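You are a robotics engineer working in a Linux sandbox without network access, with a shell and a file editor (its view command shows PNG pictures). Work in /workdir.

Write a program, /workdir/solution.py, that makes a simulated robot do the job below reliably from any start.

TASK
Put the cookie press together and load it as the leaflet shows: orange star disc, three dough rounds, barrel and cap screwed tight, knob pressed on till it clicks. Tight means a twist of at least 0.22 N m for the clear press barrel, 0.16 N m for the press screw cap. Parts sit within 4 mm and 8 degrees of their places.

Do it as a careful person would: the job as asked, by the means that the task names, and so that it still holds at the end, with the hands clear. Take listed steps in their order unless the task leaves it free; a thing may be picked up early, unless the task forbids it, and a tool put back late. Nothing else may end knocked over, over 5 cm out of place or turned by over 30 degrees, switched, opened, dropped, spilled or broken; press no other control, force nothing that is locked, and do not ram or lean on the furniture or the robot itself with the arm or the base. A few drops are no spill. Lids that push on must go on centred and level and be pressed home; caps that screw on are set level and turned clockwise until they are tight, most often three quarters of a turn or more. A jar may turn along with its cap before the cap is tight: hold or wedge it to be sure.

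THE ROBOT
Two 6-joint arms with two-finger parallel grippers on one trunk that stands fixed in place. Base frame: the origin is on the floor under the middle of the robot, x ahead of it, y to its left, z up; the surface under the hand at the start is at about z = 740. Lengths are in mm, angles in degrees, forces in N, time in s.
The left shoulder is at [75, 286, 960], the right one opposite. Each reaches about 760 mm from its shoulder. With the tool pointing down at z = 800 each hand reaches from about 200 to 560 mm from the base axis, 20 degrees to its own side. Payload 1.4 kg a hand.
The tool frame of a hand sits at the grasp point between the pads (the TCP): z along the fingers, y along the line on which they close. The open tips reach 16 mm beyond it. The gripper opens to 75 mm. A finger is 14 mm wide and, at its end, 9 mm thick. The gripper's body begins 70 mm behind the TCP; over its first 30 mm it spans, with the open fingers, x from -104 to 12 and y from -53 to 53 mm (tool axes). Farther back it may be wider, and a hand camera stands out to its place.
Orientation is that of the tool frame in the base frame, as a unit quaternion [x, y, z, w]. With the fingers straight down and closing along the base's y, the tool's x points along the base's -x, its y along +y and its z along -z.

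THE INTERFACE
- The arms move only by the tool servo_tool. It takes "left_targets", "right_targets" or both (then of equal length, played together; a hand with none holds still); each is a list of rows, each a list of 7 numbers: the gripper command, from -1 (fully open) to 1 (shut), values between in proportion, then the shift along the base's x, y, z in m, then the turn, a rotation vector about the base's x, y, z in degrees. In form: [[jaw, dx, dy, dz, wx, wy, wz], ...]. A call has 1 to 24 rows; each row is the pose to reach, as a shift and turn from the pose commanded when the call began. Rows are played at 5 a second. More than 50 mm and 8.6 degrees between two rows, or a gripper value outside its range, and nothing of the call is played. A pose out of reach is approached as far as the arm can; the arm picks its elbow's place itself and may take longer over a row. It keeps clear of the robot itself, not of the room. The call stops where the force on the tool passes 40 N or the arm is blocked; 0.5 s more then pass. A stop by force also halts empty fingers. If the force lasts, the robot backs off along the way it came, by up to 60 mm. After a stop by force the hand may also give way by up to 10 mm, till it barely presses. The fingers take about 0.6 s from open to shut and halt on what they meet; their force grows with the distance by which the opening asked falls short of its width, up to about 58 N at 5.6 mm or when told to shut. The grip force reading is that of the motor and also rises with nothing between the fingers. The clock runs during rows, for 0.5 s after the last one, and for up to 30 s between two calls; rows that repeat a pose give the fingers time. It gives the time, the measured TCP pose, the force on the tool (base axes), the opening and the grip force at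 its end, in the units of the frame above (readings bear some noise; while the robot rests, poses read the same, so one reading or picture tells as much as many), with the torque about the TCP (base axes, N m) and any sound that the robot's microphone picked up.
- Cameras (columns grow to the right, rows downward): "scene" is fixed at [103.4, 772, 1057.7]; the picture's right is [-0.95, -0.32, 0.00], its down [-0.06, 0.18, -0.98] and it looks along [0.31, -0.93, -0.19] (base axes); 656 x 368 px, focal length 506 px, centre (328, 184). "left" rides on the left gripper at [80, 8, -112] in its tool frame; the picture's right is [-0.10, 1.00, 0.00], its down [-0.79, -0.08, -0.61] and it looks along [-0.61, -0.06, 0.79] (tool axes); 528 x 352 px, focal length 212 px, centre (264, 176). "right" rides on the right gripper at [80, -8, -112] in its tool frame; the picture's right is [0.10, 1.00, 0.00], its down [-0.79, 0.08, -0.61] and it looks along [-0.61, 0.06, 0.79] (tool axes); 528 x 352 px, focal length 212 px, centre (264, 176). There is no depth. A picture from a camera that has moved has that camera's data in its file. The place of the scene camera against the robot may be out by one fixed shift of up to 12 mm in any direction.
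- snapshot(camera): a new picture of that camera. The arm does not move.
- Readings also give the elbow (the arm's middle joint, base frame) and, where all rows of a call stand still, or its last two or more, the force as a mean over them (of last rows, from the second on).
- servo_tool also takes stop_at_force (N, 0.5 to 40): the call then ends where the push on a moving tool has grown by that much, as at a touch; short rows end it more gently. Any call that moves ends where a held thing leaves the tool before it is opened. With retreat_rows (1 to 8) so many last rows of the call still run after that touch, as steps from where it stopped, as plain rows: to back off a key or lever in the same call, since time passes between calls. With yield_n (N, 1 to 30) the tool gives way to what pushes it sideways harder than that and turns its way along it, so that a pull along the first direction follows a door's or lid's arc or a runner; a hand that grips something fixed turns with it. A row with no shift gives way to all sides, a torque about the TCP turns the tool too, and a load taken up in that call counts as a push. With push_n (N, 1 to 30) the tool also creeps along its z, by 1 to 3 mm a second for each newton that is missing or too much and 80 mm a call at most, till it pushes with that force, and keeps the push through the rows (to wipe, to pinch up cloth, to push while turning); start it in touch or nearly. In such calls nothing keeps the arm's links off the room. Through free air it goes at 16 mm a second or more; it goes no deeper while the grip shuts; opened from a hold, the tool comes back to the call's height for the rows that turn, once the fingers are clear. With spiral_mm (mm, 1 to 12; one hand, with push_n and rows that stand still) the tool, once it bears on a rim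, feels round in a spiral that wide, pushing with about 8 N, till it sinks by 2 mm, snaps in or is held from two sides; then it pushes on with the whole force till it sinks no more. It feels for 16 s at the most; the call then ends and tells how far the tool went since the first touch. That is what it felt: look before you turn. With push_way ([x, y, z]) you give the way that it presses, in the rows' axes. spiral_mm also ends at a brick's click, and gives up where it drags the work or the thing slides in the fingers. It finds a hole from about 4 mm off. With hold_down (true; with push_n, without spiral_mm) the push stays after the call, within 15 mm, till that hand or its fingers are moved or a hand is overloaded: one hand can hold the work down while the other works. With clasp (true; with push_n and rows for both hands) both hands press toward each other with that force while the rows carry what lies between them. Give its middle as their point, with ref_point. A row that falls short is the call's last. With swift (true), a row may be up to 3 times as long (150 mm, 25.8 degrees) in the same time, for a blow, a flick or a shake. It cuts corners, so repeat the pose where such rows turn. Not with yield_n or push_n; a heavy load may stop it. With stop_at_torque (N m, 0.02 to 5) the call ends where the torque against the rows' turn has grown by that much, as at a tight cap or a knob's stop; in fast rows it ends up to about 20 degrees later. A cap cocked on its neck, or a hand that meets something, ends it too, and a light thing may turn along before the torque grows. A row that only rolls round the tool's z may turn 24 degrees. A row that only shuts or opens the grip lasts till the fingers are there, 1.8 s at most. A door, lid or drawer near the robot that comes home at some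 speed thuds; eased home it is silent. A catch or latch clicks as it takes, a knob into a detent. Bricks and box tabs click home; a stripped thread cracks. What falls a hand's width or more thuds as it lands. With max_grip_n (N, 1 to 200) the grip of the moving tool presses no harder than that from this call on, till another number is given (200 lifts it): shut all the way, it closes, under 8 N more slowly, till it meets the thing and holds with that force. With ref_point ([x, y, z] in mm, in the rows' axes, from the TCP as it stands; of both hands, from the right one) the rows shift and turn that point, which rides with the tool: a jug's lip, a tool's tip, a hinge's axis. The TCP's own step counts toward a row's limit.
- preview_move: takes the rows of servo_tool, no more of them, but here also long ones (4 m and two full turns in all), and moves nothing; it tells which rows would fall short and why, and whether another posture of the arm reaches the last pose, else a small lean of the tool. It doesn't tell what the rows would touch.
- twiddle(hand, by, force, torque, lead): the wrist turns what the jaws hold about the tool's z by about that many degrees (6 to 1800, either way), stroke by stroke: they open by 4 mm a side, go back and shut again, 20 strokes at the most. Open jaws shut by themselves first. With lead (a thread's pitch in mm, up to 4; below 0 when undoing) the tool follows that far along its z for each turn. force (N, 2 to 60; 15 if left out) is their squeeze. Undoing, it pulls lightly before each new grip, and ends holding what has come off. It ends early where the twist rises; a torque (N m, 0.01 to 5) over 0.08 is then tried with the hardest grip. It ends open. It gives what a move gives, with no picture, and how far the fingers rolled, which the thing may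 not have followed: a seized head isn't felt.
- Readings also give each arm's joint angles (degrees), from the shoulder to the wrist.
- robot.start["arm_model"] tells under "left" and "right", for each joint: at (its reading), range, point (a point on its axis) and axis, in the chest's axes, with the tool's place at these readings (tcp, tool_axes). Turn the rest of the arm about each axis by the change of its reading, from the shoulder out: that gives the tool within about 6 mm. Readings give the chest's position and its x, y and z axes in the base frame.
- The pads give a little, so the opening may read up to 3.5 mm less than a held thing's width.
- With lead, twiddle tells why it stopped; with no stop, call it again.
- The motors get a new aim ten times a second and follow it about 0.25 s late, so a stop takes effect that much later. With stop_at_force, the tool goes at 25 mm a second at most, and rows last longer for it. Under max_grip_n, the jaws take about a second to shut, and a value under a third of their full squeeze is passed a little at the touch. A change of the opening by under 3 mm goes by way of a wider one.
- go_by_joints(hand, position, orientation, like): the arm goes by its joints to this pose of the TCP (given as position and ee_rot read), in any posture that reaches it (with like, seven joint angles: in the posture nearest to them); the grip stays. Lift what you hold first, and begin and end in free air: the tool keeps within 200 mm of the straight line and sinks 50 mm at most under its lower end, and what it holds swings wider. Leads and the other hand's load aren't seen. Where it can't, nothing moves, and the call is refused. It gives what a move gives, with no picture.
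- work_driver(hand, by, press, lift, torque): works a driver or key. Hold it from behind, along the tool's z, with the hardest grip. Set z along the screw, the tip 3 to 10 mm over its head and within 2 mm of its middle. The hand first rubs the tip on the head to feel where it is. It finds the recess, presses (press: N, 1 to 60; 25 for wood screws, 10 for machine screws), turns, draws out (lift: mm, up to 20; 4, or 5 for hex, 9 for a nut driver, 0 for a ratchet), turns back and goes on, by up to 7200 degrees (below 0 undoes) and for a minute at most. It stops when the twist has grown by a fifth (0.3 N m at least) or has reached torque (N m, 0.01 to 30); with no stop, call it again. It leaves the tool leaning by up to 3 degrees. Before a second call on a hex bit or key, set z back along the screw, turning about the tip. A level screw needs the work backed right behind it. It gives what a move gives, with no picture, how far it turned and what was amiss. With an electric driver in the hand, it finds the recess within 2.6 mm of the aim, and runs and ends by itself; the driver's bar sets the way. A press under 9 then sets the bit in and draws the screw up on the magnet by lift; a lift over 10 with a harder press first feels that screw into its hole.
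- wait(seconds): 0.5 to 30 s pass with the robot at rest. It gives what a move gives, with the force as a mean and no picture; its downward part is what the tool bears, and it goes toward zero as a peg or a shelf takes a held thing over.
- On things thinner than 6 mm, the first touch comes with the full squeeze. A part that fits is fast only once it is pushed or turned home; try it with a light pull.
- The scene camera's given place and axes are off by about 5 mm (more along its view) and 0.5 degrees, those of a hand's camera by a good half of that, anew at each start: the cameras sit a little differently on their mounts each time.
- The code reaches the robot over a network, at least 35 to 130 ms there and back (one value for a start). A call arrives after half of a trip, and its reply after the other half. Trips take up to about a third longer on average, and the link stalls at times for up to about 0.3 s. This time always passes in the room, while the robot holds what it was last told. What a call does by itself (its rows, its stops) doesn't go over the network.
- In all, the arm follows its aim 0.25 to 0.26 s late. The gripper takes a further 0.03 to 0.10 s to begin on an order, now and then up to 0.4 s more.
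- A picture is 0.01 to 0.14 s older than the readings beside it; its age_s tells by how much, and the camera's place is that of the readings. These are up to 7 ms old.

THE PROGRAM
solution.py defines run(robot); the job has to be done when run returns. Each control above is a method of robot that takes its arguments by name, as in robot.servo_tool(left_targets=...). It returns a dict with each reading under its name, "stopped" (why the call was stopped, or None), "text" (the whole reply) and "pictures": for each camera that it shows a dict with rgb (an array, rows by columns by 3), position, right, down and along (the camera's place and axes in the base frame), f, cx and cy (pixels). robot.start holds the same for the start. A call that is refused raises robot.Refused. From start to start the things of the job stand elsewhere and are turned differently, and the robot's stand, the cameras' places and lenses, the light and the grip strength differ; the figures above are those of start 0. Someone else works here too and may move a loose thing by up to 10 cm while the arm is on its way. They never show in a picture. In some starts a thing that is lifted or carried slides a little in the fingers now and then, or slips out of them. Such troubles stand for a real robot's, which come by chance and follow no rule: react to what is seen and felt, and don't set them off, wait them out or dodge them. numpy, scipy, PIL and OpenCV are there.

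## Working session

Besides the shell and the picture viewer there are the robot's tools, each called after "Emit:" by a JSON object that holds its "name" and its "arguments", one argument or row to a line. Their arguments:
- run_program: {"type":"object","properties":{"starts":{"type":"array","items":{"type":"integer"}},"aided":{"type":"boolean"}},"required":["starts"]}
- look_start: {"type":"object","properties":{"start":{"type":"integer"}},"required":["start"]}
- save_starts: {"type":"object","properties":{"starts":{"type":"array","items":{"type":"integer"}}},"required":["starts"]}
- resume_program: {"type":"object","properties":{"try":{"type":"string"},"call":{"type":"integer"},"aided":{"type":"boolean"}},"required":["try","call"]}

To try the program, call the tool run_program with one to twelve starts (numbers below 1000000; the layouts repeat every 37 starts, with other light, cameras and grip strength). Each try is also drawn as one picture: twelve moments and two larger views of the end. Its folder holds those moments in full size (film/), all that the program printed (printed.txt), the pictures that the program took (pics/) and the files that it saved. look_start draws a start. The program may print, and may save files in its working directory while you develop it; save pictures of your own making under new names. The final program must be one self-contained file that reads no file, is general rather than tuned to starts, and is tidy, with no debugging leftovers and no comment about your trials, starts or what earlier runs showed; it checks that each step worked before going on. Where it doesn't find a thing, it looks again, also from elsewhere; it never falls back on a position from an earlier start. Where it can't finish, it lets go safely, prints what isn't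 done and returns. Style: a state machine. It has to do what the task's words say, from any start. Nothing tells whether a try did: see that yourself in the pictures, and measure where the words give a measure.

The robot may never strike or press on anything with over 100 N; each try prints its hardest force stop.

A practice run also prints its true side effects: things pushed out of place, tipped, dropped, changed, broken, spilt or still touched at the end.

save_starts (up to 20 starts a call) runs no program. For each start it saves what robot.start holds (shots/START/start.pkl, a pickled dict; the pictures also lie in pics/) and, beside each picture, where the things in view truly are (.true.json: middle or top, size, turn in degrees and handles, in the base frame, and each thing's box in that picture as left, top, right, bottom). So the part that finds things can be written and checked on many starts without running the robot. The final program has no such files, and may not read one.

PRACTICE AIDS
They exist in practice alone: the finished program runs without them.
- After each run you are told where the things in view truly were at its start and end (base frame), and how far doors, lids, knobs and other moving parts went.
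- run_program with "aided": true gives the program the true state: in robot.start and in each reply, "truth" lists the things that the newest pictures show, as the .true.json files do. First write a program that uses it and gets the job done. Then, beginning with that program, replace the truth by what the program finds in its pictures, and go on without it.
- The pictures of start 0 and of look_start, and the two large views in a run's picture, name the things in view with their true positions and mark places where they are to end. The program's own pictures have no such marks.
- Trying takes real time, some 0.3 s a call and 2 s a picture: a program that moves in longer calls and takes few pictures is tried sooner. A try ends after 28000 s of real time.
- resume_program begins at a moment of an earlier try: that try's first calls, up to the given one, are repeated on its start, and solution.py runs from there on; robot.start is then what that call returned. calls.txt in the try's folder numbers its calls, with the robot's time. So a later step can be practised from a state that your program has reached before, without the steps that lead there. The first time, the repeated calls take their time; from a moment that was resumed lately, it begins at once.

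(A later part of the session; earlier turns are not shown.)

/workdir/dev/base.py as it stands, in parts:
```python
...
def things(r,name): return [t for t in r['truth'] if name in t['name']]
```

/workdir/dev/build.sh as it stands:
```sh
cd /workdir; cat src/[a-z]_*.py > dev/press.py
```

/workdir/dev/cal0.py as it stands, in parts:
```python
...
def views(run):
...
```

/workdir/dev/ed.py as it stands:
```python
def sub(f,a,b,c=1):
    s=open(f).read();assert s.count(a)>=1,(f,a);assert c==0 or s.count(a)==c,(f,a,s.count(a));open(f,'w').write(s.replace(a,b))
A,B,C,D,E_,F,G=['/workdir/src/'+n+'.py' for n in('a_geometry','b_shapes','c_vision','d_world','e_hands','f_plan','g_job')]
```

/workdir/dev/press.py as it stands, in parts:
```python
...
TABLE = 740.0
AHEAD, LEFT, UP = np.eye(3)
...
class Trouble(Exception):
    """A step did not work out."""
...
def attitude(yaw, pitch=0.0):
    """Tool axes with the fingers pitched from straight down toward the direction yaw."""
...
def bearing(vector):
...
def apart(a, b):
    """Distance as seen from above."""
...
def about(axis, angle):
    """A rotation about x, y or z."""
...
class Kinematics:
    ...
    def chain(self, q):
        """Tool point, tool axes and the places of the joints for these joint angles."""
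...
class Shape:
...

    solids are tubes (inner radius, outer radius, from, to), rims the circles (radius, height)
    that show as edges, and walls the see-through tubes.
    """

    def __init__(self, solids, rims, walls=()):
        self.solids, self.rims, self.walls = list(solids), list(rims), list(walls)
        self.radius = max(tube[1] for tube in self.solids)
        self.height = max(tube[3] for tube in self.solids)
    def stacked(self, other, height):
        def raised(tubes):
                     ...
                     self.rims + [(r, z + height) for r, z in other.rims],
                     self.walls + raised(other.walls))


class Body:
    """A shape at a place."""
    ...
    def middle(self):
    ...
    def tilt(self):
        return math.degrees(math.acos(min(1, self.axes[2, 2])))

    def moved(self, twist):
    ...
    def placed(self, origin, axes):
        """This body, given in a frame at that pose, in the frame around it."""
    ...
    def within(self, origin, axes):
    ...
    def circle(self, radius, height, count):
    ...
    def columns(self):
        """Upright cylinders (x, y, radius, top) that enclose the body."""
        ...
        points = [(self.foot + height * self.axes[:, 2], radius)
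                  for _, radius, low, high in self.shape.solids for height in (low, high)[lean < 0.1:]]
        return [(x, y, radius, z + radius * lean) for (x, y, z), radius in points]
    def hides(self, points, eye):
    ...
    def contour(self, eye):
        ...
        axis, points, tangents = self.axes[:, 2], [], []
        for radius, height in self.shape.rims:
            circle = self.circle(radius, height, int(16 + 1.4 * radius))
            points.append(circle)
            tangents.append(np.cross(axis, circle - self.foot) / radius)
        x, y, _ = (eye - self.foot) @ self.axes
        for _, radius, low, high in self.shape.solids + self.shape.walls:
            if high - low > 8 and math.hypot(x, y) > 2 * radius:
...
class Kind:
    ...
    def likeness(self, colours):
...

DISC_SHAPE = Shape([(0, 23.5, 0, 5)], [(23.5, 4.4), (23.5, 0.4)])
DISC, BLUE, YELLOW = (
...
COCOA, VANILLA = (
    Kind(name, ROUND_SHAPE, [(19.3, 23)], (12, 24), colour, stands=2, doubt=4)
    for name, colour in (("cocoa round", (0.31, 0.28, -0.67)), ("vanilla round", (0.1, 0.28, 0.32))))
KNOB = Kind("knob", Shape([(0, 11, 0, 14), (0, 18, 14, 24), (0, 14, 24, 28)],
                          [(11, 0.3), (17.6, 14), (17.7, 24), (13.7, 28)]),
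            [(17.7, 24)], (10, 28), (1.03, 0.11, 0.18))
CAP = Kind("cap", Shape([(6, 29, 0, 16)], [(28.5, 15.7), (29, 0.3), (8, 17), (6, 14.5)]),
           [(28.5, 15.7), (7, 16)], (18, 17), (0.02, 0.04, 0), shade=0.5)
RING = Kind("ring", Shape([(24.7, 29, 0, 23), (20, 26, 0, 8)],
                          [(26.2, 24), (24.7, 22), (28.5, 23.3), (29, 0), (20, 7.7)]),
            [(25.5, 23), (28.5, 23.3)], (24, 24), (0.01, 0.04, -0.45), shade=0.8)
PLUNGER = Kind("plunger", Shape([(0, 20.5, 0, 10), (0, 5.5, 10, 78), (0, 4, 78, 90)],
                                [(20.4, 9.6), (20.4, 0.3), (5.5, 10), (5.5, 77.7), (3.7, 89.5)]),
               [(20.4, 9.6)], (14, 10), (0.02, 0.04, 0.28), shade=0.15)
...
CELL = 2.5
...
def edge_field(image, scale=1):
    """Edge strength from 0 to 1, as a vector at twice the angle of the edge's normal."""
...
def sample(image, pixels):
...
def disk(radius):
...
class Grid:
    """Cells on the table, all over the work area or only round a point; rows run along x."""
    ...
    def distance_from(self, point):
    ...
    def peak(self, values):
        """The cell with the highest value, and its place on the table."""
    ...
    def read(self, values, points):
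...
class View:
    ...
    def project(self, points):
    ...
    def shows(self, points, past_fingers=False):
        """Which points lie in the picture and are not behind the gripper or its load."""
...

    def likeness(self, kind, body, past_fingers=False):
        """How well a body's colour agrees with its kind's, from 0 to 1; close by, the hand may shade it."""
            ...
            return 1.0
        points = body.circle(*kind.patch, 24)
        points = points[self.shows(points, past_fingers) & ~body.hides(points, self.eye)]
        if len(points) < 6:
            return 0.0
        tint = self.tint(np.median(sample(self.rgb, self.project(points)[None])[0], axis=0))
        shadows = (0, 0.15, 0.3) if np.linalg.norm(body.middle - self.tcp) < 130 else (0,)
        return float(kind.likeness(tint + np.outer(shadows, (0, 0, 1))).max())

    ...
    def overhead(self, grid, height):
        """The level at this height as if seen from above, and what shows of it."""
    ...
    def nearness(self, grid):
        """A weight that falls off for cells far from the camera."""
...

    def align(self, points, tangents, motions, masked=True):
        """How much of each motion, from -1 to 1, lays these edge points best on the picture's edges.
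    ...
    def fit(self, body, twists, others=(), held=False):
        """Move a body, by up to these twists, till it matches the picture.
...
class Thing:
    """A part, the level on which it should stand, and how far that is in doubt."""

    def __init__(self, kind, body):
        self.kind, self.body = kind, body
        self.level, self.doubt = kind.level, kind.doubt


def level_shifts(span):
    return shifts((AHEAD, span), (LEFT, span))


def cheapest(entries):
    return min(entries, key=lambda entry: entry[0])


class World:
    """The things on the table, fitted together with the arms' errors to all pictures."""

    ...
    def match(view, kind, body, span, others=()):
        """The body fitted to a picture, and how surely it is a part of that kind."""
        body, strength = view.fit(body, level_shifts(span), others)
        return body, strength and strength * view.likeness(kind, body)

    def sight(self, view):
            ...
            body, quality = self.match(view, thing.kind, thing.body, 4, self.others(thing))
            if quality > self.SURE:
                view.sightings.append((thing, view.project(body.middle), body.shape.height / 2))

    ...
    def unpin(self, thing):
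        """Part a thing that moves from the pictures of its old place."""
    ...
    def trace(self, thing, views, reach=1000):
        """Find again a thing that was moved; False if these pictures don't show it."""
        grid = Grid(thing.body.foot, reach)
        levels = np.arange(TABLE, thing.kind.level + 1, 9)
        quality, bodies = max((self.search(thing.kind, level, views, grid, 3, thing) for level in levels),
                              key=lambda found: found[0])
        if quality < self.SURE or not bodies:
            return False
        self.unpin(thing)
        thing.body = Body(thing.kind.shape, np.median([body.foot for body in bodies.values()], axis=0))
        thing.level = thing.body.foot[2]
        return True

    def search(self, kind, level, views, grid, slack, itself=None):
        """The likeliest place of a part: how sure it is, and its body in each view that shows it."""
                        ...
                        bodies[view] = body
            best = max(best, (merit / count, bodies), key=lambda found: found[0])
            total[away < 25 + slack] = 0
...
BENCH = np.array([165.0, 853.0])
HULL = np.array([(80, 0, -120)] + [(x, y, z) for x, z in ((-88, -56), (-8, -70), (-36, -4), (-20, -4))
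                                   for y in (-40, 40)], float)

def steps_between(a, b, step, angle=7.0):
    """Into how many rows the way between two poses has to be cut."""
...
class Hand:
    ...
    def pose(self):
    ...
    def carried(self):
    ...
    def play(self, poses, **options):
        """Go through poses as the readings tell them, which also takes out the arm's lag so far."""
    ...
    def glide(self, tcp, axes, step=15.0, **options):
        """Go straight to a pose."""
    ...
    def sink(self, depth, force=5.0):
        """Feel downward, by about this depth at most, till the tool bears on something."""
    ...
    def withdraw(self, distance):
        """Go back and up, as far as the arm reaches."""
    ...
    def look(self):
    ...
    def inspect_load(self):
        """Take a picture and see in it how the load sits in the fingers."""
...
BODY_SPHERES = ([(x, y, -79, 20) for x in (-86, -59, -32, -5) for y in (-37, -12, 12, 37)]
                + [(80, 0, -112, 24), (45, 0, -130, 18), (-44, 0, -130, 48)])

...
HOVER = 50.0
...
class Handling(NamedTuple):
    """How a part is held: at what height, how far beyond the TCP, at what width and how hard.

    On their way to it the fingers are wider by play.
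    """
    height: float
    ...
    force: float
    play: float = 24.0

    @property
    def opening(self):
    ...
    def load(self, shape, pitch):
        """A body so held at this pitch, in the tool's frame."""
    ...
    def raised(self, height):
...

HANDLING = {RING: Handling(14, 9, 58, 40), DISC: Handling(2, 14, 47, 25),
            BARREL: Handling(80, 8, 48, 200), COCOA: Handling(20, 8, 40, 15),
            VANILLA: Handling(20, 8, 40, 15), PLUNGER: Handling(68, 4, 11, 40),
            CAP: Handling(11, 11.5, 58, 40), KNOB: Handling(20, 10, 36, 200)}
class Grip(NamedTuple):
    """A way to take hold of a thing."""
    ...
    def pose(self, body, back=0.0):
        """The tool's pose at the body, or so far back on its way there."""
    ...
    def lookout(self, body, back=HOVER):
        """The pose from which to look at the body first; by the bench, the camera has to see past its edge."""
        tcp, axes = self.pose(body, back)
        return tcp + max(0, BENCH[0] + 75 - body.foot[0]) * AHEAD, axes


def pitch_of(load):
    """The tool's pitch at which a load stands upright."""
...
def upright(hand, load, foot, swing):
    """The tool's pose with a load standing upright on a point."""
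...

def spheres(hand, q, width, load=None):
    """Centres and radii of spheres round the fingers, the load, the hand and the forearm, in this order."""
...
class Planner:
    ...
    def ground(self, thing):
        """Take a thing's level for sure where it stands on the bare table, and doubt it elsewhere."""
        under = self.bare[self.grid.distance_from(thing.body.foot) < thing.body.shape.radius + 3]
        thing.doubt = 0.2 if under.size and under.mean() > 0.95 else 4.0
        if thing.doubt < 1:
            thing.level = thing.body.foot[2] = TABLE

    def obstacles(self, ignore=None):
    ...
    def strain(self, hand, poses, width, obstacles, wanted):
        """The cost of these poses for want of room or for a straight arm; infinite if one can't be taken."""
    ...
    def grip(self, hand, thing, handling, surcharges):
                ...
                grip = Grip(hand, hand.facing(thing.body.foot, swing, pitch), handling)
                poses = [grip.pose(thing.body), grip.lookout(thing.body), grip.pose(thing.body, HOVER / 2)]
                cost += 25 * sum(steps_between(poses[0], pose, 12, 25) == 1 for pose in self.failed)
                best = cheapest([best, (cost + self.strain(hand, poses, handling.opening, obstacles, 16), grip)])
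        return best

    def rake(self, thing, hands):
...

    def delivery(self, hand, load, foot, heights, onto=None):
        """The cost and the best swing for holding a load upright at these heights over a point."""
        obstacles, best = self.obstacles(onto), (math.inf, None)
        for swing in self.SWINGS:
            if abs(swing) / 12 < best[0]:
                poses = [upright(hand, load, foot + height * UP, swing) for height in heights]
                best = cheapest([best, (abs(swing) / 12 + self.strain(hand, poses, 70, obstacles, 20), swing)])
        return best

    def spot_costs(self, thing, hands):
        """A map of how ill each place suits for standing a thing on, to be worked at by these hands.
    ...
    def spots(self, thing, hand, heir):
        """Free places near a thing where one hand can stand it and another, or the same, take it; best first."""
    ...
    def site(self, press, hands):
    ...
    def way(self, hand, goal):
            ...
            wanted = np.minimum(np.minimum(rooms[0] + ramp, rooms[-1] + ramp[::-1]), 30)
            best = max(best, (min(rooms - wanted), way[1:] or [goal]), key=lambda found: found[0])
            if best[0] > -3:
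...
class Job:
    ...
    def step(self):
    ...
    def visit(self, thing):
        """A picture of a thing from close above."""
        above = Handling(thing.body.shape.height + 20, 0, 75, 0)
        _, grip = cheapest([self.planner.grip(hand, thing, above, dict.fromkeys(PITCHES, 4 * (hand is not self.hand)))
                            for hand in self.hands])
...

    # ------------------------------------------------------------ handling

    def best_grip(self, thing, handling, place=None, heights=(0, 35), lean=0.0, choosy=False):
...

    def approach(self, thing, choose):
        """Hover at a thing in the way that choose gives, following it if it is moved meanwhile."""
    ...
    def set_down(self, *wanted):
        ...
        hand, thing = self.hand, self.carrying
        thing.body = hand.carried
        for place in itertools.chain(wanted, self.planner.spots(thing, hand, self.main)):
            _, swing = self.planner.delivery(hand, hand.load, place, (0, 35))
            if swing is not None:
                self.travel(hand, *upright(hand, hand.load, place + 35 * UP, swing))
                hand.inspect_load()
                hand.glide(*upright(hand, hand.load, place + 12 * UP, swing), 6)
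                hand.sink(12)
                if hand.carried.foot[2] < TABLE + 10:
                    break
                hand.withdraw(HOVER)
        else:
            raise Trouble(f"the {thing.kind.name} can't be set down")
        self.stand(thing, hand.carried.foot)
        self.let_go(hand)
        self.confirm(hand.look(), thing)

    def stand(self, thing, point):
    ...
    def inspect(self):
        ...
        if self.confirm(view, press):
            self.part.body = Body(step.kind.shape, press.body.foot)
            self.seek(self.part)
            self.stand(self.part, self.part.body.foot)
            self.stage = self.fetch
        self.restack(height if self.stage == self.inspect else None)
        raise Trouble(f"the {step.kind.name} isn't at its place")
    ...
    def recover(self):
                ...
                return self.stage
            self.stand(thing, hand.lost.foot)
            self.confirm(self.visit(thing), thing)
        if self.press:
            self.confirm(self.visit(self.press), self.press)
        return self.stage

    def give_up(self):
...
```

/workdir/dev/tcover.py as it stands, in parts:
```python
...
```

```bash
cd /workdir; cp -r src tmp/src053; python3 - <<'E'
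import sys; sys.path.insert(0,'dev')
from ed import *
# shapes
sub(B,'''    that show as edges, and walls the see-through tubes.
    """

    def __init__(self, solids, rims, walls=()):
        self.solids, self.rims, self.walls = list(solids), list(rims), list(walls)
''','''    that show as edges, underside those that show only from beneath, and walls the see-through
    tubes. tilts are those at which it comes to lie when it topples.
    """

    def __init__(self, solids, rims, walls=(), underside=(), tilts=(90,)):
        self.solids, self.rims, self.walls = list(solids), list(rims), list(walls)
        self.underside, self.tilts = list(underside), tilts
''')
sub(B,'''                     self.walls + raised(other.walls))

''','''                     self.walls + raised(other.walls), self.underside)

    def postures(self, place):
        """Bodies that stand or lie on a place in all the ways they can."""
        for tilt in (0, *self.tilts):
            for heading in range(0, 360, 20) if tilt % 180 else (0,):
                axes = about(2, heading) @ about(1, tilt)
                yield Body(self, place - Body(self, np.zeros(3), axes).base, axes)

''')
sub(B,'''        return math.degrees(math.acos(min(1, self.axes[2, 2])))
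''','''        return math.degrees(math.acos(max(-1, min(1, self.axes[2, 2]))))

    @property
    def toppled(self):
        return self.tilt > 30

    @property
    def upturned(self):
        return self.tilt > 150

    @property
    def base(self):
        """The point under its middle that is level with its lowest point."""
        lowest = min(height * self.axes[2, 2] - radius * math.sin(math.radians(self.tilt))
                     for _, radius, *ends in self.shape.solids for height in ends)
        return np.append(self.middle[:2], self.foot[2] + lowest)
''')
sub(B,'for height in (low, high)[lean < 0.1:]]','for height in (low, high)[self.tilt < 6:]]')
sub(B,'''        for radius, height in self.shape.rims:
            circle''','''        x, y, z = (eye - self.foot) @ self.axes
        for radius, height in self.shape.rims + self.shape.underside * bool(z < 0):
            circle''')
sub(B,'''        x, y, _ = (eye - self.foot) @ self.axes
''','')
sub(B,'[(23.5, 4.4), (23.5, 0.4)])','[(23.5, 4.4), (23.5, 0.4)], tilts=())')
sub(B,'''[(11, 0.3), (17.6, 14), (17.7, 24), (13.7, 28)]),''','''[(11, 0.3), (17.6, 14), (17.7, 24), (13.7, 28)],
                          underside=[(4.3, 0), (11, 14)], tilts=(63, 90, 180)),''')
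sub(B,'''[(28.5, 15.7), (29, 0.3), (8, 17), (6, 14.5)]),''','''[(28.5, 15.7), (29, 0.3), (8, 17), (6, 14.5)],
                        underside=[(24.7, 0.3)], tilts=(90, 180)),''')
sub(B,'''(29, 0), (20, 7.7)]),''','''(29, 0), (20, 7.7)],
                          underside=[(20, 0.3)], tilts=(90, 180)),''')
sub(B,'''(5.5, 77.7), (3.7, 89.5)]),''','''(5.5, 77.7), (3.7, 89.5)], tilts=(102,)),''')
# hand
sub(E_,'''HULL = np.array([(80, 0, -120)] + [(x, y, z) for x, z in ((-88, -56), (-8, -70), (-36, -4), (-20, -4))
                                   for y in (-40, 40)], float)''','''HULL = np.array([(80, 0, -120)] + [(x, y, z) for y in (-40, 40) for x, z in (
    (-20, -4), (-36, -4), (-88, -56), (-8, -70), (-72, -100), (-44, -160))], float)''')
sub(F,'''                + [(80, 0, -112, 24), (45, 0, -130, 18), (-44, 0, -130, 48)])''','''                + [(-82, y, -58, 16) for y in (-37, -12, 12, 37)]
                + [(82, 0, -119, 23), (45, 0, -130, 18), (-44, 0, -130, 48)])''')
E
sh dev/build.sh; cd dev; (python3 tplan2.py $(seq 0 2 36) > ../tmp/pa5.txt &  python3 tplan2.py $(seq 1 2 36) > ../tmp/pb5.txt; wait); cd ..; cat tmp/pa4.txt tmp/pb4.txt | sort -n > tmp/p4.txt; cat tmp/pa5.txt tmp/pb5.txt | sort -n > tmp/p5.txt; diff tmp/p4.txt tmp/p5.txt; cd dev; python3 tcover.py c
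```

```text
16c16
< 15 l271/498 ora:l20(c28) coc-d19 >van:l5(c37)
---
> 15 l271/498 ora:l20(c28) coc-d19 >VANILLA ROUND!! VANILLA ROUND!!
32c32
< 31 r399/329 ora:l25(c17)
---
> 31 r399/329 ora:r20(c28)
cocoa round
166  --   --   --   --   --   --   --   --   --   --   -- 
172 r-30 r-20 r-10 r-10 r-10 r-10 r-10 r-10 l-10 l-20 l-30
178 r-30 r-10 r -5 r -5 r -5 r -5 r -5 r -5 l -5 l-10 l-30
186 r-20 r-10 r -0 r -0 r -0 r -0 r -0 r -0 l -0 l-10 l-20
```

```bash
cd /workdir/dev; cat > ../tmp/t15.py <<'E'
import sys; sys.path.insert(0,'/workdir/dev')
from tplan import *
np.set_printoptions(precision=0,suppress=True)
J=fake(15);P=J.planner
place,J.main=P.site(J.press,J.hands);print(place,J.main.name,P.leaflet)
for t in J.world.things: print(t.kind.name,t.body.foot)
E
python3 ../tmp/t15.py; grep -E "^[0-9]+ t[0-9]+ [A-Z_]{5,} " ../runs/04*_start15/log.txt ../runs/05*_start52/log.txt | grep -i "vanil\|MAKE" | head -20
```

```text
[282. 145. 740.] left 608.0
orange disc [294.  49. 758.]
ring [510. -19. 740.]
cocoa round [ 530. -269.  740.]
vanilla round [203. -80. 740.]
cocoa round [ 239. -277.  740.]
plunger [ 280. -104.  740.]
barrel [410. 146. 740.]
cap [ 539. -147.  740.]
knob [383. -88. 740.]
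yellow disc [214.  41. 758.]
blue disc [373.  57. 758.]
../runs/051_start52/log.txt:222 t388 FETCH vanilla round
../runs/051_start52/log.txt:222 t388 RELOCATE vanilla round
../runs/051_start52/log.txt:222 t388 MAKE_ROOM vanilla round
../runs/051_start52/log.txt:222 t388 RELOCATE vanilla round
../runs/051_start52/log.txt:242 t419 FETCH vanilla round
../runs/051_start52/log.txt:242 t419 RELOCATE vanilla round
../runs/051_start52/log.txt:261 t449 FETCH vanilla round
../runs/051_start52/log.txt:273 t464 LINE_UP vanilla round
../runs/051_start52/log.txt:279 t474 INSERT vanilla round
../runs/051_start52/log.txt:285 t481 INSPECT vanilla round
```

```bash
cd /workdir; python3 - <<'E'
import sys; sys.path.insert(0,'dev')
from ed import *
# vision
sub(C,'''        points = body.circle(*kind.patch, 24)
        points = points[self.shows(points, past_fingers) & ~body.hides(points, self.eye)]
        if len(points) < 6:
            return 0.0
        tint = self.tint(np.median(sample(self.rgb, self.project(points)[None])[0], axis=0))
        shadows = (0, 0.15, 0.3) if np.linalg.norm(body.middle - self.tcp) < 130 else (0,)
''','''        points = body.circle(kind.patch[0], kind.patch[1] - 5 * body.toppled, 24)
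        points = points[self.shows(points) & (body.toppled | ~body.hides(points, self.eye))]
        if len(points) < 6:
            return 0.0
        tint = self.tint(np.median(sample(self.rgb, self.project(points)[None])[0], axis=0))
        shadows = (0, 0.15, 0.3) if body.toppled or np.linalg.norm(body.middle - self.tcp) < 130 else (0,)
''')
sub(C,'def likeness(self, kind, body, past_fingers=False):','def likeness(self, kind, body):')
sub(C,'''    def align(self, points''','''    def signs(self, kind, grid, others):
        """A map of how much each place looks as if a part of this kind lay there, in whatever way."""
        height = TABLE + kind.shape.radius / 2
        image, shown = self.overhead(grid, height)
        cells = np.stack(np.broadcast_arrays(grid.x[:, None], grid.y, height), -1).reshape(-1, 3)
        for other in others:
            shown *= cv2.erode(np.float32(~other.hides(cells, self.eye)).reshape(shown.shape), disk(8))
        field = edge_field(image) * shown[..., None]
        spread = max(kind.shape.radius, kind.shape.height / 3) / CELL * 0.7
        bends = (cv2.GaussianBlur(np.linalg.norm(field, axis=2), (0, 0), spread)
                 - np.linalg.norm(cv2.GaussianBlur(field, (0, 0), spread), axis=2))
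        colour = kind.likeness(self.tint(image)) if kind.patch else 1.0
        return bends * cv2.GaussianBlur(colour * shown, (0, 0), spread) * self.nearness(grid)

    def align(self, points''')
# world
sub(D,'''    """A part, the level on which it should stand, and how far that is in doubt."""

    def __init__(self, kind, body):
        self.kind, self.body = kind, body
        self.level, self.doubt = kind.level, kind.doubt
''','''    """A part, the level on which it should stand, and how far that is in doubt.

    It counts as fallen from a fall till it has been seen to stand upright.
    """

    def __init__(self, kind, body):
        self.kind, self.body = kind, body
        self.level, self.doubt, self.fallen = kind.level, kind.doubt, False

    @property
    def leans(self):
        """How far from upright it may be when it is next let go; from upside down it goes on its side first."""
        if not self.body.toppled:
            return (0,)
        shape = self.body.shape
        return (90,) if self.body.upturned else range(0, int(0.55 * bearing((shape.height / 2, shape.solids[0][1]))), 5)
''')
sub(D,'''        body, strength = view.fit(body, level_shifts(span), others)
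''','''        twists = level_shifts(span)
        if body.toppled and not body.upturned:
            twists = np.vstack([twists, leans((UP, 12))])
        body, strength = view.fit(body, twists, others)
''')
sub(D,'''            if quality > self.SURE:
                view.sightings.append''','''            if quality > self.SURE and not thing.fallen:
                view.sightings.append''')
sub(D,'''        grid = Grid(thing.body.foot, reach)
        levels = np.arange(TABLE, thing.kind.level + 1, 9)
        quality, bodies = max((self.search(thing.kind, level, views, grid, 3, thing) for level in levels),
                              key=lambda found: found[0])
        if quality < self.SURE or not bodies:
            return False
        self.unpin(thing)
        thing.body = Body(thing.kind.shape, np.median([body.foot for body in bodies.values()], axis=0))
        thing.level = thing.body.foot[2]
        return True
''','''        grid = Grid(thing.body.base, reach)
        levels = np.arange(TABLE, thing.kind.level + 1, 9)
        quality, bodies = best_of(self.search(thing.kind, level, views, grid, 3, thing) for level in levels)
        body = Body(thing.kind.shape, np.median([b.foot for b in bodies.values()], axis=0)) if bodies else None
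        if thing.fallen:
            quality, body = self.examine(thing, views, grid, [body.foot] if bodies else [])
        if quality < self.SURE or body is None:
            return False
        self.unpin(thing)
        thing.body, thing.level = body, body.base[2]
        return True

    def examine(self, thing, views, grid, places):
        """How surely, where and in what posture a fallen thing shows, at these places or at other likely ones."""
        kind, others, found = thing.kind, self.others(thing), []
        signs = views[-1].signs(kind, grid, others)
        for _ in range(4):
            places = places + [grid.peak(signs)[1]]
            signs[grid.distance_from(places[-1]) < 25] = 0
        for place in places:
            for posture in kind.shape.postures(place):
                body, quality = self.match(views[-1], kind, posture, 16, others)
                found.append((quality, body))
        return best_of(found)
''')
sub(D,'''class World:''','''def best_of(entries):
    return max(entries, key=lambda entry: entry[0])


class World:''')
sub(D,'best = max(best, (merit / count, bodies), key=lambda found: found[0])','best = best_of([best, (merit / count, bodies)])')
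sub(F,'best = max(best, (min(rooms - wanted), way[1:] or [goal]), key=lambda found: found[0])','best = best_of([best, (min(rooms - wanted), way[1:] or [goal])])')
# plan
sub(F,'''

HANDLING = {''','''
    def toppled(self, body):
        """The same for a body that lies on its side or upside down."""
        height = body.shape.height - 12 if body.upturned else self.lying or self.height
        return self._replace(height=height, beyond=8)


HANDLING = {''')
sub(F,'''    On their way to it the fingers are wider by play.
''','''    On their way to it the fingers are wider by play. lying is another height for when it lies.
''')
sub(F,'''    play: float = 24.0
''','''    play: float = 24.0
    lying: float = 0.0
''')
sub(F,'''COCOA: Handling(20, 8, 40, 15),
            VANILLA: Handling(20, 8, 40, 15), PLUNGER: Handling(68, 4, 11, 40),''','''COCOA: Handling(20, 8, 40, 15, lying=14),
            VANILLA: Handling(20, 8, 40, 15, lying=14), PLUNGER: Handling(68, 4, 11, 40, lying=30),''')
sub(F,'''        return tcp + max(0, BENCH[0] + 75 - body.foot[0]) * AHEAD, axes
''','''        return tcp + max(0, BENCH[0] + 75 - body.middle[0]) * AHEAD, axes
''')
sub(F,'''def spheres(hand''','''def stand_in(load, lean):
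    """A body that stands upright on the level of a load's lowest point when the load leans by this much."""
    axes = attitude(0, pitch_of(load) - math.copysign(lean, pitch_of(load)))
    return Body(load.shape, load.placed(np.zeros(3), axes).base @ axes, axes.T)


def spheres(hand''')
sub(F,'''        under = self.bare[self.grid.distance_from(thing.body.foot) < thing.body.shape.radius + 3]''','''        under = self.bare[self.grid.distance_from(thing.body.middle) < thing.body.shape.radius + 3]''')
sub(F,'''            thing.level = thing.body.foot[2] = TABLE
''','''            thing.level = TABLE
            thing.body.foot[2] += TABLE - thing.body.base[2]
''')
sub(F,'''                poses = [grip.pose(thing.body), grip.lookout(thing.body), grip.pose(thing.body, HOVER / 2)]
                cost += 25 * sum(steps_between(poses[0], pose, 12, 25) == 1 for pose in self.failed)
                best = cheapest([best, (cost + self.strain(hand, poses, handling.opening, obstacles, 16), grip)])
        return best
''','''                best = cheapest([best, (cost + self.access(grip, thing.body, obstacles), grip)])
        return best

    def access(self, grip, body, obstacles):
        """The cost of getting at a body with a grip."""
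        poses = [grip.pose(body), grip.lookout(body), grip.pose(body, HOVER / 2)]
        failures = sum(steps_between(poses[0], pose, 12, 25) == 1 for pose in self.failed)
        return 25 * failures + self.strain(grip.hand, poses, grip.handling.opening, obstacles, 16)

    def righting(self, hand, thing, handling, place):
        """The cost and the best of a hand's grips for turning a toppled thing up onto a place."""
        body, obstacles, best = thing.body, self.obstacles(thing), (math.inf, None)
        turns = range(0, 360, 15) if body.upturned else (0, 180)
        for angle, pitch in itertools.product(turns, range(-35, 51, 5)):
            grip = Grip(hand, attitude(bearing(body.axes[:, 2]) + angle, pitch), handling.toppled(body))
            cost = self.access(grip, body, obstacles)
            if cost < best[0]:
                cost += self.landing(hand, body.within(*grip.pose(body)), place, thing.leans)[0]
                best = cheapest([best, (cost, grip)])
        return best
''')
sub(F,'''    def spot_costs(self''','''    def landing(self, hand, load, place, leans):
        """The cost, the best swing and the stand-in for setting a load down with one of these leans."""
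        best = math.inf, None, None
        for lean in leans:
            proxy = stand_in(load, lean)
            if (lean - leans[0]) / 2 < best[0] and -60 < pitch_of(proxy) < 75:
                cost, swing = self.delivery(hand, proxy, place, (0, 35))
                best = cheapest([best, (cost + (lean - leans[0]) / 2, swing, proxy)])
        return best

    def spot_costs(self''')
# job
sub(G,'''        above = Handling(thing.body.shape.height + 20, 0, 75, 0)
''','''        height = thing.body.shape.height
        above = Handling(height / 2, height / 2 + 45, 75, 0) if thing.fallen else Handling(height + 20, 0, 75, 0)
''')
sub(G,'''    # ------------------------------------------------------------ handling
''','''    def retrieve(self, thing):
        """Find a thing that has fallen, and see from close by how it lies."""
        thing.fallen = True
        for _ in range(4):
            before = thing.body
            if not self.world.trace(thing, [self.visit(thing)], 140):
                self.seek(thing)
            elif apart(before.middle, thing.body.middle) < 15:
                self.planner.ground(thing)
                thing.fallen = thing.body.toppled
                return
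        raise Trouble(f"the {thing.kind.name} doesn't come to rest")

    # ------------------------------------------------------------ handling
''')
sub(G,'''        thing.body = hand.carried
        for place in itertools.chain(wanted, self.planner.spots(thing, hand, self.main)):
            _, swing = self.planner.delivery(hand, hand.load, place, (0, 35))
            if swing is not None:
                self.travel(hand, *upright(hand, hand.load, place + 35 * UP, swing))
                hand.inspect_load()
                hand.glide(*upright(hand, hand.load, place + 12 * UP, swing), 6)
                hand.sink(12)
                if hand.carried.foot[2] < TABLE + 10:
                    break
                hand.withdraw(HOVER)
        else:
            raise Trouble(f"the {thing.kind.name} can't be set down")
        self.stand(thing, hand.carried.foot)
        self.let_go(hand)
        self.confirm(hand.look(), thing)
''','''        thing.body = Body(thing.body.shape, hand.carried.foot, thing.body.axes)
        for place in itertools.chain(wanted, self.planner.spots(thing, hand, self.main)):
            _, swing, proxy = self.planner.landing(hand, hand.load, place, thing.leans)
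            if swing is not None:
                self.travel(hand, *upright(hand, proxy, place + 35 * UP, swing))
                hand.inspect_load()
                hand.glide(*upright(hand, proxy if thing.fallen else hand.load, place + 12 * UP, swing), 6)
                hand.sink(12)
                if hand.carried.base[2] < TABLE + 10:
                    break
                hand.withdraw(HOVER)
        else:
            raise Trouble(f"the {thing.kind.name} can't be set down")
        self.stand(thing, hand.carried.middle)
        self.let_go(hand)
        if thing.fallen:
            self.retrieve(thing)
        else:
            self.confirm(hand.look(), thing)
''')
sub(G,'''            self.part.body = Body(step.kind.shape, press.body.foot)
            self.seek(self.part)
            self.stand(self.part, self.part.body.foot)
            self.stage = self.fetch
''','''            self.part.body, self.part.fallen = Body(step.kind.shape, press.body.foot), True
            self.seek(self.part)
            self.world.things.append(self.part)
            self.stage = self.fetch
''')
sub(G,'''            self.stand(thing, hand.lost.foot)
            self.confirm(self.visit(thing), thing)
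        if self.press:
            self.confirm(self.visit(self.press), self.press)
        return self.stage
''','''            self.stand(thing, hand.lost.middle)
            thing.fallen = True
        for thing in self.world.things:
            if thing.fallen:
                self.retrieve(thing)
        if self.press:
            self.confirm(self.visit(self.press), self.press)
        return self.set_upright

    def set_upright(self):
        """Turn a toppled part up by a quarter turn of the hand, till all of them stand."""
        thing = next((thing for thing in self.world.things if thing.fallen), None)
        if thing is None:
            return self.stage
        self.lift(thing, self.take(thing, lambda: self.righting_grip(thing)))
        self.set_down()
        self.moves += 1
        if self.moves > 8:
            raise Trouble(f"the {thing.kind.name} keeps falling over")
        return self.set_upright
''')
sub(G,'''    def approach(self, thing, choose):''','''    def righting_grip(self, thing):
        """A grip on a toppled thing from which it can be turned up onto one of the best free places."""
        handling = HANDLING.get(thing.kind) or self.screwing_grip().handling
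        return cheapest([(math.inf, None)] + [
            self.planner.righting(hand, thing, handling, place) for hand in self.hands
            for place in itertools.islice(self.planner.spots(thing, hand, self.main), 2)])[1]

    def approach(self, thing, choose):''')
E
sh dev/build.sh; cat > dev/tright.py <<'E'
from tplan import *
rng=np.random.default_rng(int(sys.argv[1]));res={}
for it in range(int(sys.argv[2])):
    s=rng.integers(37);J=fake(s);P=J.planner
    place,J.main=P.site(J.press,J.hands);J.press.body=Body(RING.shape,place)
    k=rng.choice([1,2,5,6,7]);J.done=k
    for i,st in enumerate(STEPS[:k]):
        J.world.things.remove(next(t for t in J.world.things if t.kind is st.kind));J.done=i;J.before=J.press.kind;J.restack(st.seat)
    J.done=k;t=next(t for t in J.world.things if t.kind is STEPS[k].kind);home=t.body.foot
    while True:
        p=place+rng.uniform()*(home-place)+rng.normal(size=3)*40;p[2]=740
        B=[b for b in t.kind.shape.postures(p) if b.toppled]
        B=[b for b in B if b.upturned] if rng.uniform()<.5 and 180 in t.kind.shape.tilts else B
        b=B[rng.integers(len(B))]
        if P.grid.read(P.bare,p) and min(apart(c,o)-c[2]-o[2] for c in b.columns() for o in P.obstacles(t))>3: break
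    t.body=b;t.fallen=True;t0=time.time();g=J.righting_grip(t);o='NONE'
    if g:
        L=b.within(*g.pose(b));c,sw,px=cheapest([P.landing(g.hand,L,pl,t.leans) for pl in itertools.islice(P.spots(t,g.hand,J.main),2)])
        o='%s p1 %.0f p2 %.0f c%.0f+%.0f'%(g.hand.name[0],np.degrees(np.arcsin(-g.axes[2,0])),pitch_of(px),P.access(g,b,P.obstacles(t)),c)
    print(s,t.kind.name[:4],'T%.0f'%b.tilt,'h%.0f'%bearing(b.axes[:,2]),p[:2].round(),o,'gap %.0f'%min(apart(c,o)-c[2]-o[2] for c in b.columns() for o in P.obstacles(t)),'%.0fs'%(time.time()-t0),flush=True)
E
cd dev; (python3 tright.py 1 40 > ../tmp/r1.txt & python3 tright.py 2 40 > ../tmp/r2.txt; wait); cat ../tmp/r1.txt ../tmp/r2.txt | sort -k2,3 | cut -c1-70
```

```text
0 barr T90 h60 [ 347. -201.] l p1 -35 p2 55 c0+0 gap 7 0s
10 barr T90 h0 [718. -80.] NONE gap 14 0s
11 barr T90 h60 [449. 184.] l p1 -35 p2 55 c0+0 gap 32 0s
17 barr T90 h-40 [558. 149.] NONE gap 27 0s
28 barr T90 h-160 [ 306. -115.] NONE gap 30 0s
29 barr T90 h0 [ 310. -145.] NONE gap 10 0s
3 barr T90 h-60 [ 563. -185.] NONE gap 58 0s
3 barr T90 h60 [ 612. -186.] NONE gap 34 0s
32 barr T90 h-40 [ 418. -276.] r p1 -20 p2 70 c0+4 gap 57 0s
5 barr T90 h-140 [345.  21.] NONE gap 7 1s
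5 barr T90 h20 [300.  24.] l p1 -30 p2 60 c30+0 gap 17 1s
5 barr T90 h20 [339.   7.] NONE gap 9 1s
7 barr T90 h160 [582.  46.] NONE gap 20 0s
8 barr T90 h140 [355. -40.] NONE gap 6 0s
9 barr T90 h0 [425. -72.] r p1 -5 p2 75 c24+5 gap 30 0s
0 cap T180 h0 [394. -73.] r p1 50 p2 -40 c0+9 gap 56 8s
0 cap T180 h0 [445. -24.] r p1 -35 p2 55 c8+13 gap 56 6s
18 cap T180 h0 [ 516. -176.] l p1 50 p2 -40 c0+8 gap 173 8s
26 cap T180 h0 [455. -23.] r p1 -35 p2 55 c8+3 gap 33 5s
32 cap T180 h0 [429. -31.] r p1 50 p2 -40 c0+8 gap 46 4s
35 cap T180 h0 [460.  53.] l p1 50 p2 -40 c0+8 gap 63 6s
5 cap T180 h0 [521. -79.] r p1 50 p2 -40 c0+8 gap 99 6s
19 cap T90 h-60 [447.  65.] r p1 -20 p2 30 c8+41 gap 28 8s
22 cap T90 h40 [629.   7.] NONE gap 106 0s
24 cap T90 h160 [399. -24.] NONE gap 3 1s
4 cap T90 h20 [530. -59.] NONE gap 66 1s
6 cap T90 h0 [531. -69.] NONE gap 133 1s
8 cap T90 h20 [248.  28.] NONE gap 59 0s
9 cap T90 h20 [ 555. -155.] NONE gap 114 1s
10 coco T90 h-60 [364. -39.] r p1 50 p2 -10 c0+40 gap 45 4s
15 coco T90 h-40 [ 456. -107.] r p1 -20 p2 50 c0+10 gap 28 2s
17 coco T90 h-120 [ 234. -153.] NONE gap 26 0s
18 coco T90 h-100 [ 382. -139.] r p1 50 p2 -20 c0+14 gap 104 6s
19 coco T90 h40 [418. 136.] NONE gap 9 0s
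2 coco T90 h-140 [ 421. -128.] NONE gap 4 0s
20 coco T90 h20 [ 466. -195.] r p1 -10 p2 50 c2+20 gap 46 1s
20 coco T90 h40 [ 431. -176.] NONE gap 10 0s
25 coco T90 h160 [417. -40.] NONE gap 10 0s
25 coco T90 h60 [463. -21.] l p1 -10 p2 50 c20+16 gap 11 2s
28 coco T90 h-20 [452.  34.] NONE gap 15 2s
29 coco T90 h-60 [ 449. -234.] r p1 -35 p2 50 c0+3 gap 20 2s
3 coco T90 h-80 [ 362. -239.] r p1 -35 p2 50 c0+3 gap 72 6s
30 coco T90 h-100 [491.  61.] l p1 20 p2 -40 c17+45 gap 33 3s
30 coco T90 h-40 [433.  64.] NONE gap 18 0s
30 coco T90 h-60 [350.  59.] NONE gap 7 0s
30 coco T90 h180 [415.  59.] NONE gap 10 0s
31 coco T90 h140 [355.  65.] NONE gap 7 0s
33 coco T90 h0 [488. -13.] NONE gap 14 0s
5 coco T90 h0 [ 317. -215.] r p1 -15 p2 50 c0+16 gap 23 4s
5 coco T90 h160 [ 315. -183.] r p1 25 p2 -35 c0+22 gap 40 1s
0 knob T180 h0 [338. 177.] l p1 50 p2 -40 c0+53 gap 35 7s
10 knob T180 h0 [500. -73.] r p1 -35 p2 55 c8+43 gap 91 6s
11 knob T180 h0 [544.  97.] l p1 50 p2 -40 c0+53 gap 7 3s
19 knob T180 h0 [550.  61.] l p1 -35 p2 55 c8+48 gap 98 3s
20 knob T180 h0 [422.  39.] r p1 -35 p2 55 c8+47 gap 16 6s
20 knob T180 h0 [427.  39.] r p1 -35 p2 55 c8+47 gap 16 4s
32 knob T180 h0 [542.   7.] l p1 -35 p2 55 c8+43 gap 77 3s
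35 knob T180 h0 [444. 118.] r p1 -35 p2 55 c8+48 gap 48 5s
8 knob T180 h0 [447.  22.] r p1 -35 p2 55 c8+47 gap 28 3s
15 knob T63 h80 [358. -27.] r p1 -15 p2 38 c0+7 gap 23 4s
7 knob T63 h100 [ 240. -179.] l p1 20 p2 -33 c0+12 gap 131 2s
22 knob T90 h-60 [ 642. -118.] NONE gap 241 0s
31 knob T90 h-20 [491. 254.] NONE gap 45 0s
0 plun T102 h-160 [422. -51.] l p1 50 p2 -42 c1+13 gap 66 1s
10 plun T102 h180 [408. 239.] NONE gap 46 0s
13 plun T102 h-140 [476.  40.] NONE gap 84 0s
14 plun T102 h-140 [ 416. -309.] NONE gap 176 0s
17 plun T102 h0 [ 572. -232.] NONE gap 134 0s
17 plun T102 h80 [ 527. -266.] NONE gap 141 0s
18 plun T102 h-60 [607. -49.] NONE gap 64 0s
2 plun T102 h-80 [634.  42.] NONE gap 34 0s
20 plun T102 h140 [606.  42.] NONE gap 36 0s
22 plun T102 h0 [362. 121.] NONE gap 27 0s
26 plun T102 h80 [530. 138.] NONE gap 13 0s
29 plun T102 h-60 [ 436. -178.] r p1 -35 p2 57 c26+8 gap 21 0s
31 plun T102 h140 [334.  57.] NONE gap 22 0s
33 plun T102 h-40 [ 545. -163.] NONE gap 37 0s
36 plun T102 h-160 [636. -92.] NONE gap 90 0s
7 plun T102 h140 [431. -11.] NONE gap 23 1s
7 plun T102 h180 [411.   5.] NONE gap 24 0s
```

```bash
cd /workdir; python3 - <<'E'
import sys; sys.path.insert(0,'dev')
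from ed import *
sub(D,'''        """How far from upright it may be when it is next let go; from upside down it goes on its side first."""
        if not self.body.toppled:
            return (0,)
        shape = self.body.shape
        return (90,) if self.body.upturned else range(0, int(0.55 * bearing((shape.height / 2, shape.solids[0][1]))), 5)
''','''        """How far from upright it may be when next let go, best first.

        A lying part is stood up, or else only turned as it lies; an upturned one goes on its side.
        """
        body = self.body
        tipping = bearing((body.shape.height / 2, body.shape.solids[0][1]))
        return (90,) if body.upturned else (*range(0, int(0.55 * tipping), 5), body.tilt) if body.toppled else (0,)
''')
sub(F,'''    def delivery(self, hand, load, foot, heights, onto=None):
        """The cost and the best swing for holding a load upright at these heights over a point."""
        obstacles, best = self.obstacles(onto), (math.inf, None)
        for swing in self.SWINGS:
            if abs(swing) / 12 < best[0]:
                poses = [upright(hand, load, foot + height * UP, swing) for height in heights]
                best = cheapest([best, (abs(swing) / 12 + self.strain(hand, poses, 70, obstacles, 20), swing)])
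        return best
''','''    def delivery(self, hand, load, foot, heights, onto=None, swings=SWINGS):
        """The cost and the best swing for holding a load upright at these heights over a point."""
        obstacles, best = self.obstacles(onto), (math.inf, None)
        for swing in swings:
            cost = abs(abs(swing) - swings[0]) / 12
            if cost < best[0]:
                poses = [upright(hand, load, foot + height * UP, swing) for height in heights]
                best = cheapest([best, (cost + self.strain(hand, poses, 70, obstacles, 20), swing)])
        return best
''')
sub(F,'''        """The cost, the best swing and the stand-in for setting a load down with one of these leans."""
        best = math.inf, None, None
        for lean in leans:
            proxy = stand_in(load, lean)
            if (lean - leans[0]) / 2 < best[0] and -60 < pitch_of(proxy) < 75:
                cost, swing = self.delivery(hand, proxy, place, (0, 35))
                best = cheapest([best, (cost + (lean - leans[0]) / 2, swing, proxy)])
        return best
''','''        """The cost, the best swing and the stand-in for setting a load down with one of these leans.

        One that is left lying is laid across the arm's reach, where the hand can pitch both ways.
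        """
        best = math.inf, None, None
        for lean in leans:
            proxy, surcharge = stand_in(load, lean), (lean - leans[0]) ** 2 / 60
            if surcharge < best[0] and -60 < pitch_of(proxy) < 75:
                swings = self.SWINGS if lean < 50 else (90, -90, 75, -75, 105, -105)
                cost, swing = self.delivery(hand, proxy, place, (0, 35), swings=swings)
                best = cheapest([best, (cost + surcharge, swing, proxy)])
        return best
''')
sub(F,'''            cost = self.access(grip, body, obstacles)
            if cost''','''            cost = abs(pitch) / 10 + self.access(grip, body, obstacles)
            if cost''')
sub('dev/tright.py','''    t.body=b;t.fallen=True;t0=time.time();g=J.righting_grip(t);o='NONE'
    if g:
        L=b.within(*g.pose(b));c,sw,px=cheapest([P.landing(g.hand,L,pl,t.leans) for pl in itertools.islice(P.spots(t,g.hand,J.main),2)])
        o='%s p1 %.0f p2 %.0f c%.0f+%.0f'%(g.hand.name[0],np.degrees(np.arcsin(-g.axes[2,0])),pitch_of(px),P.access(g,b,P.obstacles(t)),c)
''','''    t.body=b;t.fallen=True;t0=time.time();o=''
    for _ in range(4):
        g=J.righting_grip(t)
        if not g: o+=' NONE';break
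        L=t.body.within(*g.pose(t.body))
        for pl in P.spots(t,g.hand,J.main):
            c,sw,px=P.landing(g.hand,L,pl,t.leans)
            if px: break
        nb=L.placed(*upright(g.hand,px,pl,sw))
        o+=' %s%.0f>%.0f c%.0f+%.0f T%.0f'%(g.hand.name[0],np.degrees(np.arcsin(-g.axes[2,0])),pitch_of(px),P.access(g,t.body,P.obstacles(t)),c,nb.tilt)
        t.body=nb
        if nb.tilt<45: break
    else: o+=' LOOP'
''')
E
sh dev/build.sh; cd dev; (python3 tright.py 1 40 > ../tmp/r1.txt & python3 tright.py 2 40 > ../tmp/r2.txt; wait); cat ../tmp/r1.txt ../tmp/r2.txt | sort -k2,3 | grep "NONE\|LOOP" | cut -c1-150;  cat ../tmp/r1.txt ../tmp/r2.txt | sort -k2,3 | grep -v "NONE\|LOOP" | awk 'NR%5==0' | cut -c1-150
```

```text
10 barr T90 h0 [718. -80.]  NONE gap 14 0s
28 barr T90 h-160 [ 306. -115.]  l-0>-0 c0+182 T90 l-0>-0 c0+170 T90 l-0>-0 c0+170 T90 l-0>-0 c0+170 T90 LOOP gap 30 2s
29 barr T90 h0 [ 310. -145.]  NONE gap 10 0s
5 barr T90 h-140 [345.  21.]  NONE gap 7 1s
5 barr T90 h20 [339.   7.]  NONE gap 9 0s
7 barr T90 h160 [582.  46.]  NONE gap 20 0s
8 barr T90 h140 [355. -40.]  NONE gap 6 1s
0 cap T180 h0 [394. -73.]  r50>-40 c0+2 T90 l45>45 c0+192 T90 NONE gap 56 13s
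0 cap T180 h0 [445. -24.]  l-35>55 c19+16 T90 NONE gap 56 9s
5 cap T180 h0 [521. -79.]  r50>-40 c0+20 T90 NONE gap 99 4s
8 cap T90 h20 [248.  28.]  NONE gap 59 0s
17 coco T90 h-120 [ 234. -153.]  NONE gap 26 0s
19 coco T90 h40 [418. 136.]  NONE gap 9 0s
2 coco T90 h-140 [ 421. -128.]  NONE gap 4 0s
20 coco T90 h40 [ 431. -176.]  NONE gap 10 0s
25 coco T90 h160 [417. -40.]  NONE gap 10 0s
30 coco T90 h-40 [433.  64.]  NONE gap 18 0s
30 coco T90 h-60 [350.  59.]  NONE gap 7 1s
30 coco T90 h180 [415.  59.]  NONE gap 10 0s
31 coco T90 h140 [355.  65.]  NONE gap 7 0s
33 coco T90 h0 [488. -13.]  NONE gap 14 0s
35 knob T180 h0 [444. 118.]  NONE gap 48 3s
8 knob T180 h0 [447.  22.]  NONE gap 28 5s
22 knob T90 h-60 [ 642. -118.]  NONE gap 241 0s
13 plun T102 h-140 [476.  40.]  l5>5 c0+174 T102 NONE gap 84 2s
2 plun T102 h-80 [634.  42.]  NONE gap 34 0s
26 plun T102 h80 [530. 138.]  NONE gap 13 0s
36 plun T102 h-160 [636. -92.]  NONE gap 90 0s
3 barr T90 h60 [ 612. -186.]  r35>35 c0+135 T90 l30>30 c0+135 T90 l-15>70 c0+0 T5 gap 34 2s
26 cap T180 h0 [455. -23.]  l50>-40 c14+0 T90 l40>-35 c0+17 T15 gap 33 10s
24 cap T90 h160 [399. -24.]  r-5>-5 c3+135 T90 l-20>50 c0+47 T20 gap 3 9s
15 coco T90 h-40 [ 456. -107.]  r-20>50 c0+7 T20 gap 28 2s
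29 coco T90 h-60 [ 449. -234.]  r-35>50 c0+1 T5 gap 20 2s
0 knob T180 h0 [338. 177.]  l50>-40 c0+49 T90 l-20>55 c3+27 T15 gap 35 8s
20 knob T180 h0 [427.  39.]  r50>-40 c0+49 T90 r-35>50 c0+14 T5 gap 16 9s
0 plun T102 h-160 [422. -51.]  l50>-42 c1+9 T10 gap 66 1s
18 plun T102 h-60 [607. -49.]  l40>40 c12+173 T102 l-0>-0 c0+218 T102 l-0>-0 c0+184 T102 l-35>57 c0+30 T10 gap 64 3s
33 plun T102 h-40 [ 545. -163.]  r10>10 c0+180 T102 r-35>57 c5+10 T10 gap 37 3s
```

```bash
cd /workdir; python3 - <<'E'
import sys; sys.path.insert(0,'dev')
from ed import *
sub(F,'''onto=None, swings=SWINGS):''','''onto=None, across=False):''')
sub(F,'''        for swing in swings:
            cost = abs(abs(swing) - swings[0]) / 12
''','''        for swing in self.SWINGS[::-1] if across else self.SWINGS:
            cost = abs(abs(swing) - 90) if across else abs(swing) / 12
''')
sub(F,'''                swings = self.SWINGS if lean < 50 else (90, -90, 75, -75, 105, -105)
                cost, swing = self.delivery(hand, proxy, place, (0, 35), swings=swings)
''','''                cost, swing = self.delivery(hand, proxy, place, (0, 35), across=lean > 50)
''')
sub('dev/tright.py',"' %s%.0f>%.0f c%.0f+%.0f T%.0f'%(","' %s%.0f>%.0f c%.0f+%.0f T%.0f %s sw%d'%(")
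sub('dev/tright.py',",c,nb.tilt)",",c,nb.tilt,pl[:2].round(),sw)")
sub('dev/tright.py',"    t.body=b;","    if len(sys.argv)>3 and t.kind.name[:3] not in sys.argv[3]: continue\n    t.body=b;")
E
sh dev/build.sh; cd dev; (python3 tright.py 1 40 cap,plu,bar > ../tmp/r1.txt & python3 tright.py 2 40 cap,plu,bar > ../tmp/r2.txt; wait); cat ../tmp/r1.txt ../tmp/r2.txt | sort -k2,3 | grep ">.*\(NONE\|LOOP\|>.*>\)" | cut -c1-250
```

```text
3 barr T90 h60 [ 612. -186.]  r35>35 c0+135 T90 [400.  10.] sw-90 l30>30 c0+135 T90 [500. 235.] sw90 l-15>70 c0+0 T5 [505. 232.] sw0 gap 34 2s
0 cap T180 h0 [394. -73.]  r50>-40 c0+15 T90 [462.   0.] sw-105 l45>45 c0+206 T90 [422. -12.] sw75 l10>10 c5+196 T90 [462.   0.] sw60 NONE gap 56 15s
0 cap T180 h0 [445. -24.]  l-35>55 c19+30 T90 [462.   0.] sw-75 NONE gap 56 8s
5 cap T180 h0 [521. -79.]  r50>-40 c0+33 T90 [500. -40.] sw105 r20>20 c0+193 T90 [492.   0.] sw60 r-0>-0 c1+173 T90 [500. -40.] sw-105 l45>45 c0+187 T90 [492.   0.] sw-45 LOOP gap 99 7s
6 cap T90 h0 [531. -69.]  r15>15 c0+190 T90 [482.  18.] sw60 r45>45 c0+209 T90 [475. -22.] sw45 l-25>50 c0+40 T15 [482.  18.] sw-60 gap 133 7s
13 plun T102 h-140 [476.  40.]  l5>5 c0+174 T102 [515.  80.] sw90 l25>25 c0+234 T102 [555.  75.] sw-30 l40>40 c0+239 T102 [555.  75.] sw-30 l40>40 c0+239 T102 [555.  75.] sw-30 LOOP gap 84 3s
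14 plun T102 h-140 [ 416. -309.]  r-0>-0 c0+173 T102 [ 402. -138.] sw-90 l50>50 c14+296 T102 [ 402. -138.] sw-15 l50>50 c21+296 T102 [ 402. -138.] sw-15 l50>50 c21+296 T102 [ 402. -138.] sw-15 LOOP gap 176 5s
17 plun T102 h0 [ 572. -232.]  r10>10 c0+264 T102 [ 525. -232.] sw-15 r50>50 c0+273 T102 [ 502. -228.] sw-15 r50>50 c0+289 T102 [ 502. -222.] sw-15 r50>50 c0+289 T102 [ 502. -218.] sw-15 LOOP gap 134 2s
18 plun T102 h-60 [607. -49.]  l40>40 c12+173 T102 [528. 205.] sw-90 l-0>-0 c0+229 T102 [528. 250.] sw90 l45>-47 c24+43 T10 [530. 295.] sw105 gap 64 2s
20 plun T102 h140 [606.  42.]  l35>35 c0+208 T102 [475. -78.] sw-60 r30>30 c0+195 T102 [472. -78.] sw-105 r-35>57 c0+9 T10 [472. -75.] sw75 gap 36 3s
33 plun T102 h-40 [ 545. -163.]  r10>10 c0+296 T102 [ 550. -122.] sw0 r30>30 c0+275 T102 [ 550. -122.] sw0 r30>30 c0+275 T102 [ 550. -122.] sw0 r30>30 c0+275 T102 [ 550. -122.] sw0 LOOP gap 37 3s
```

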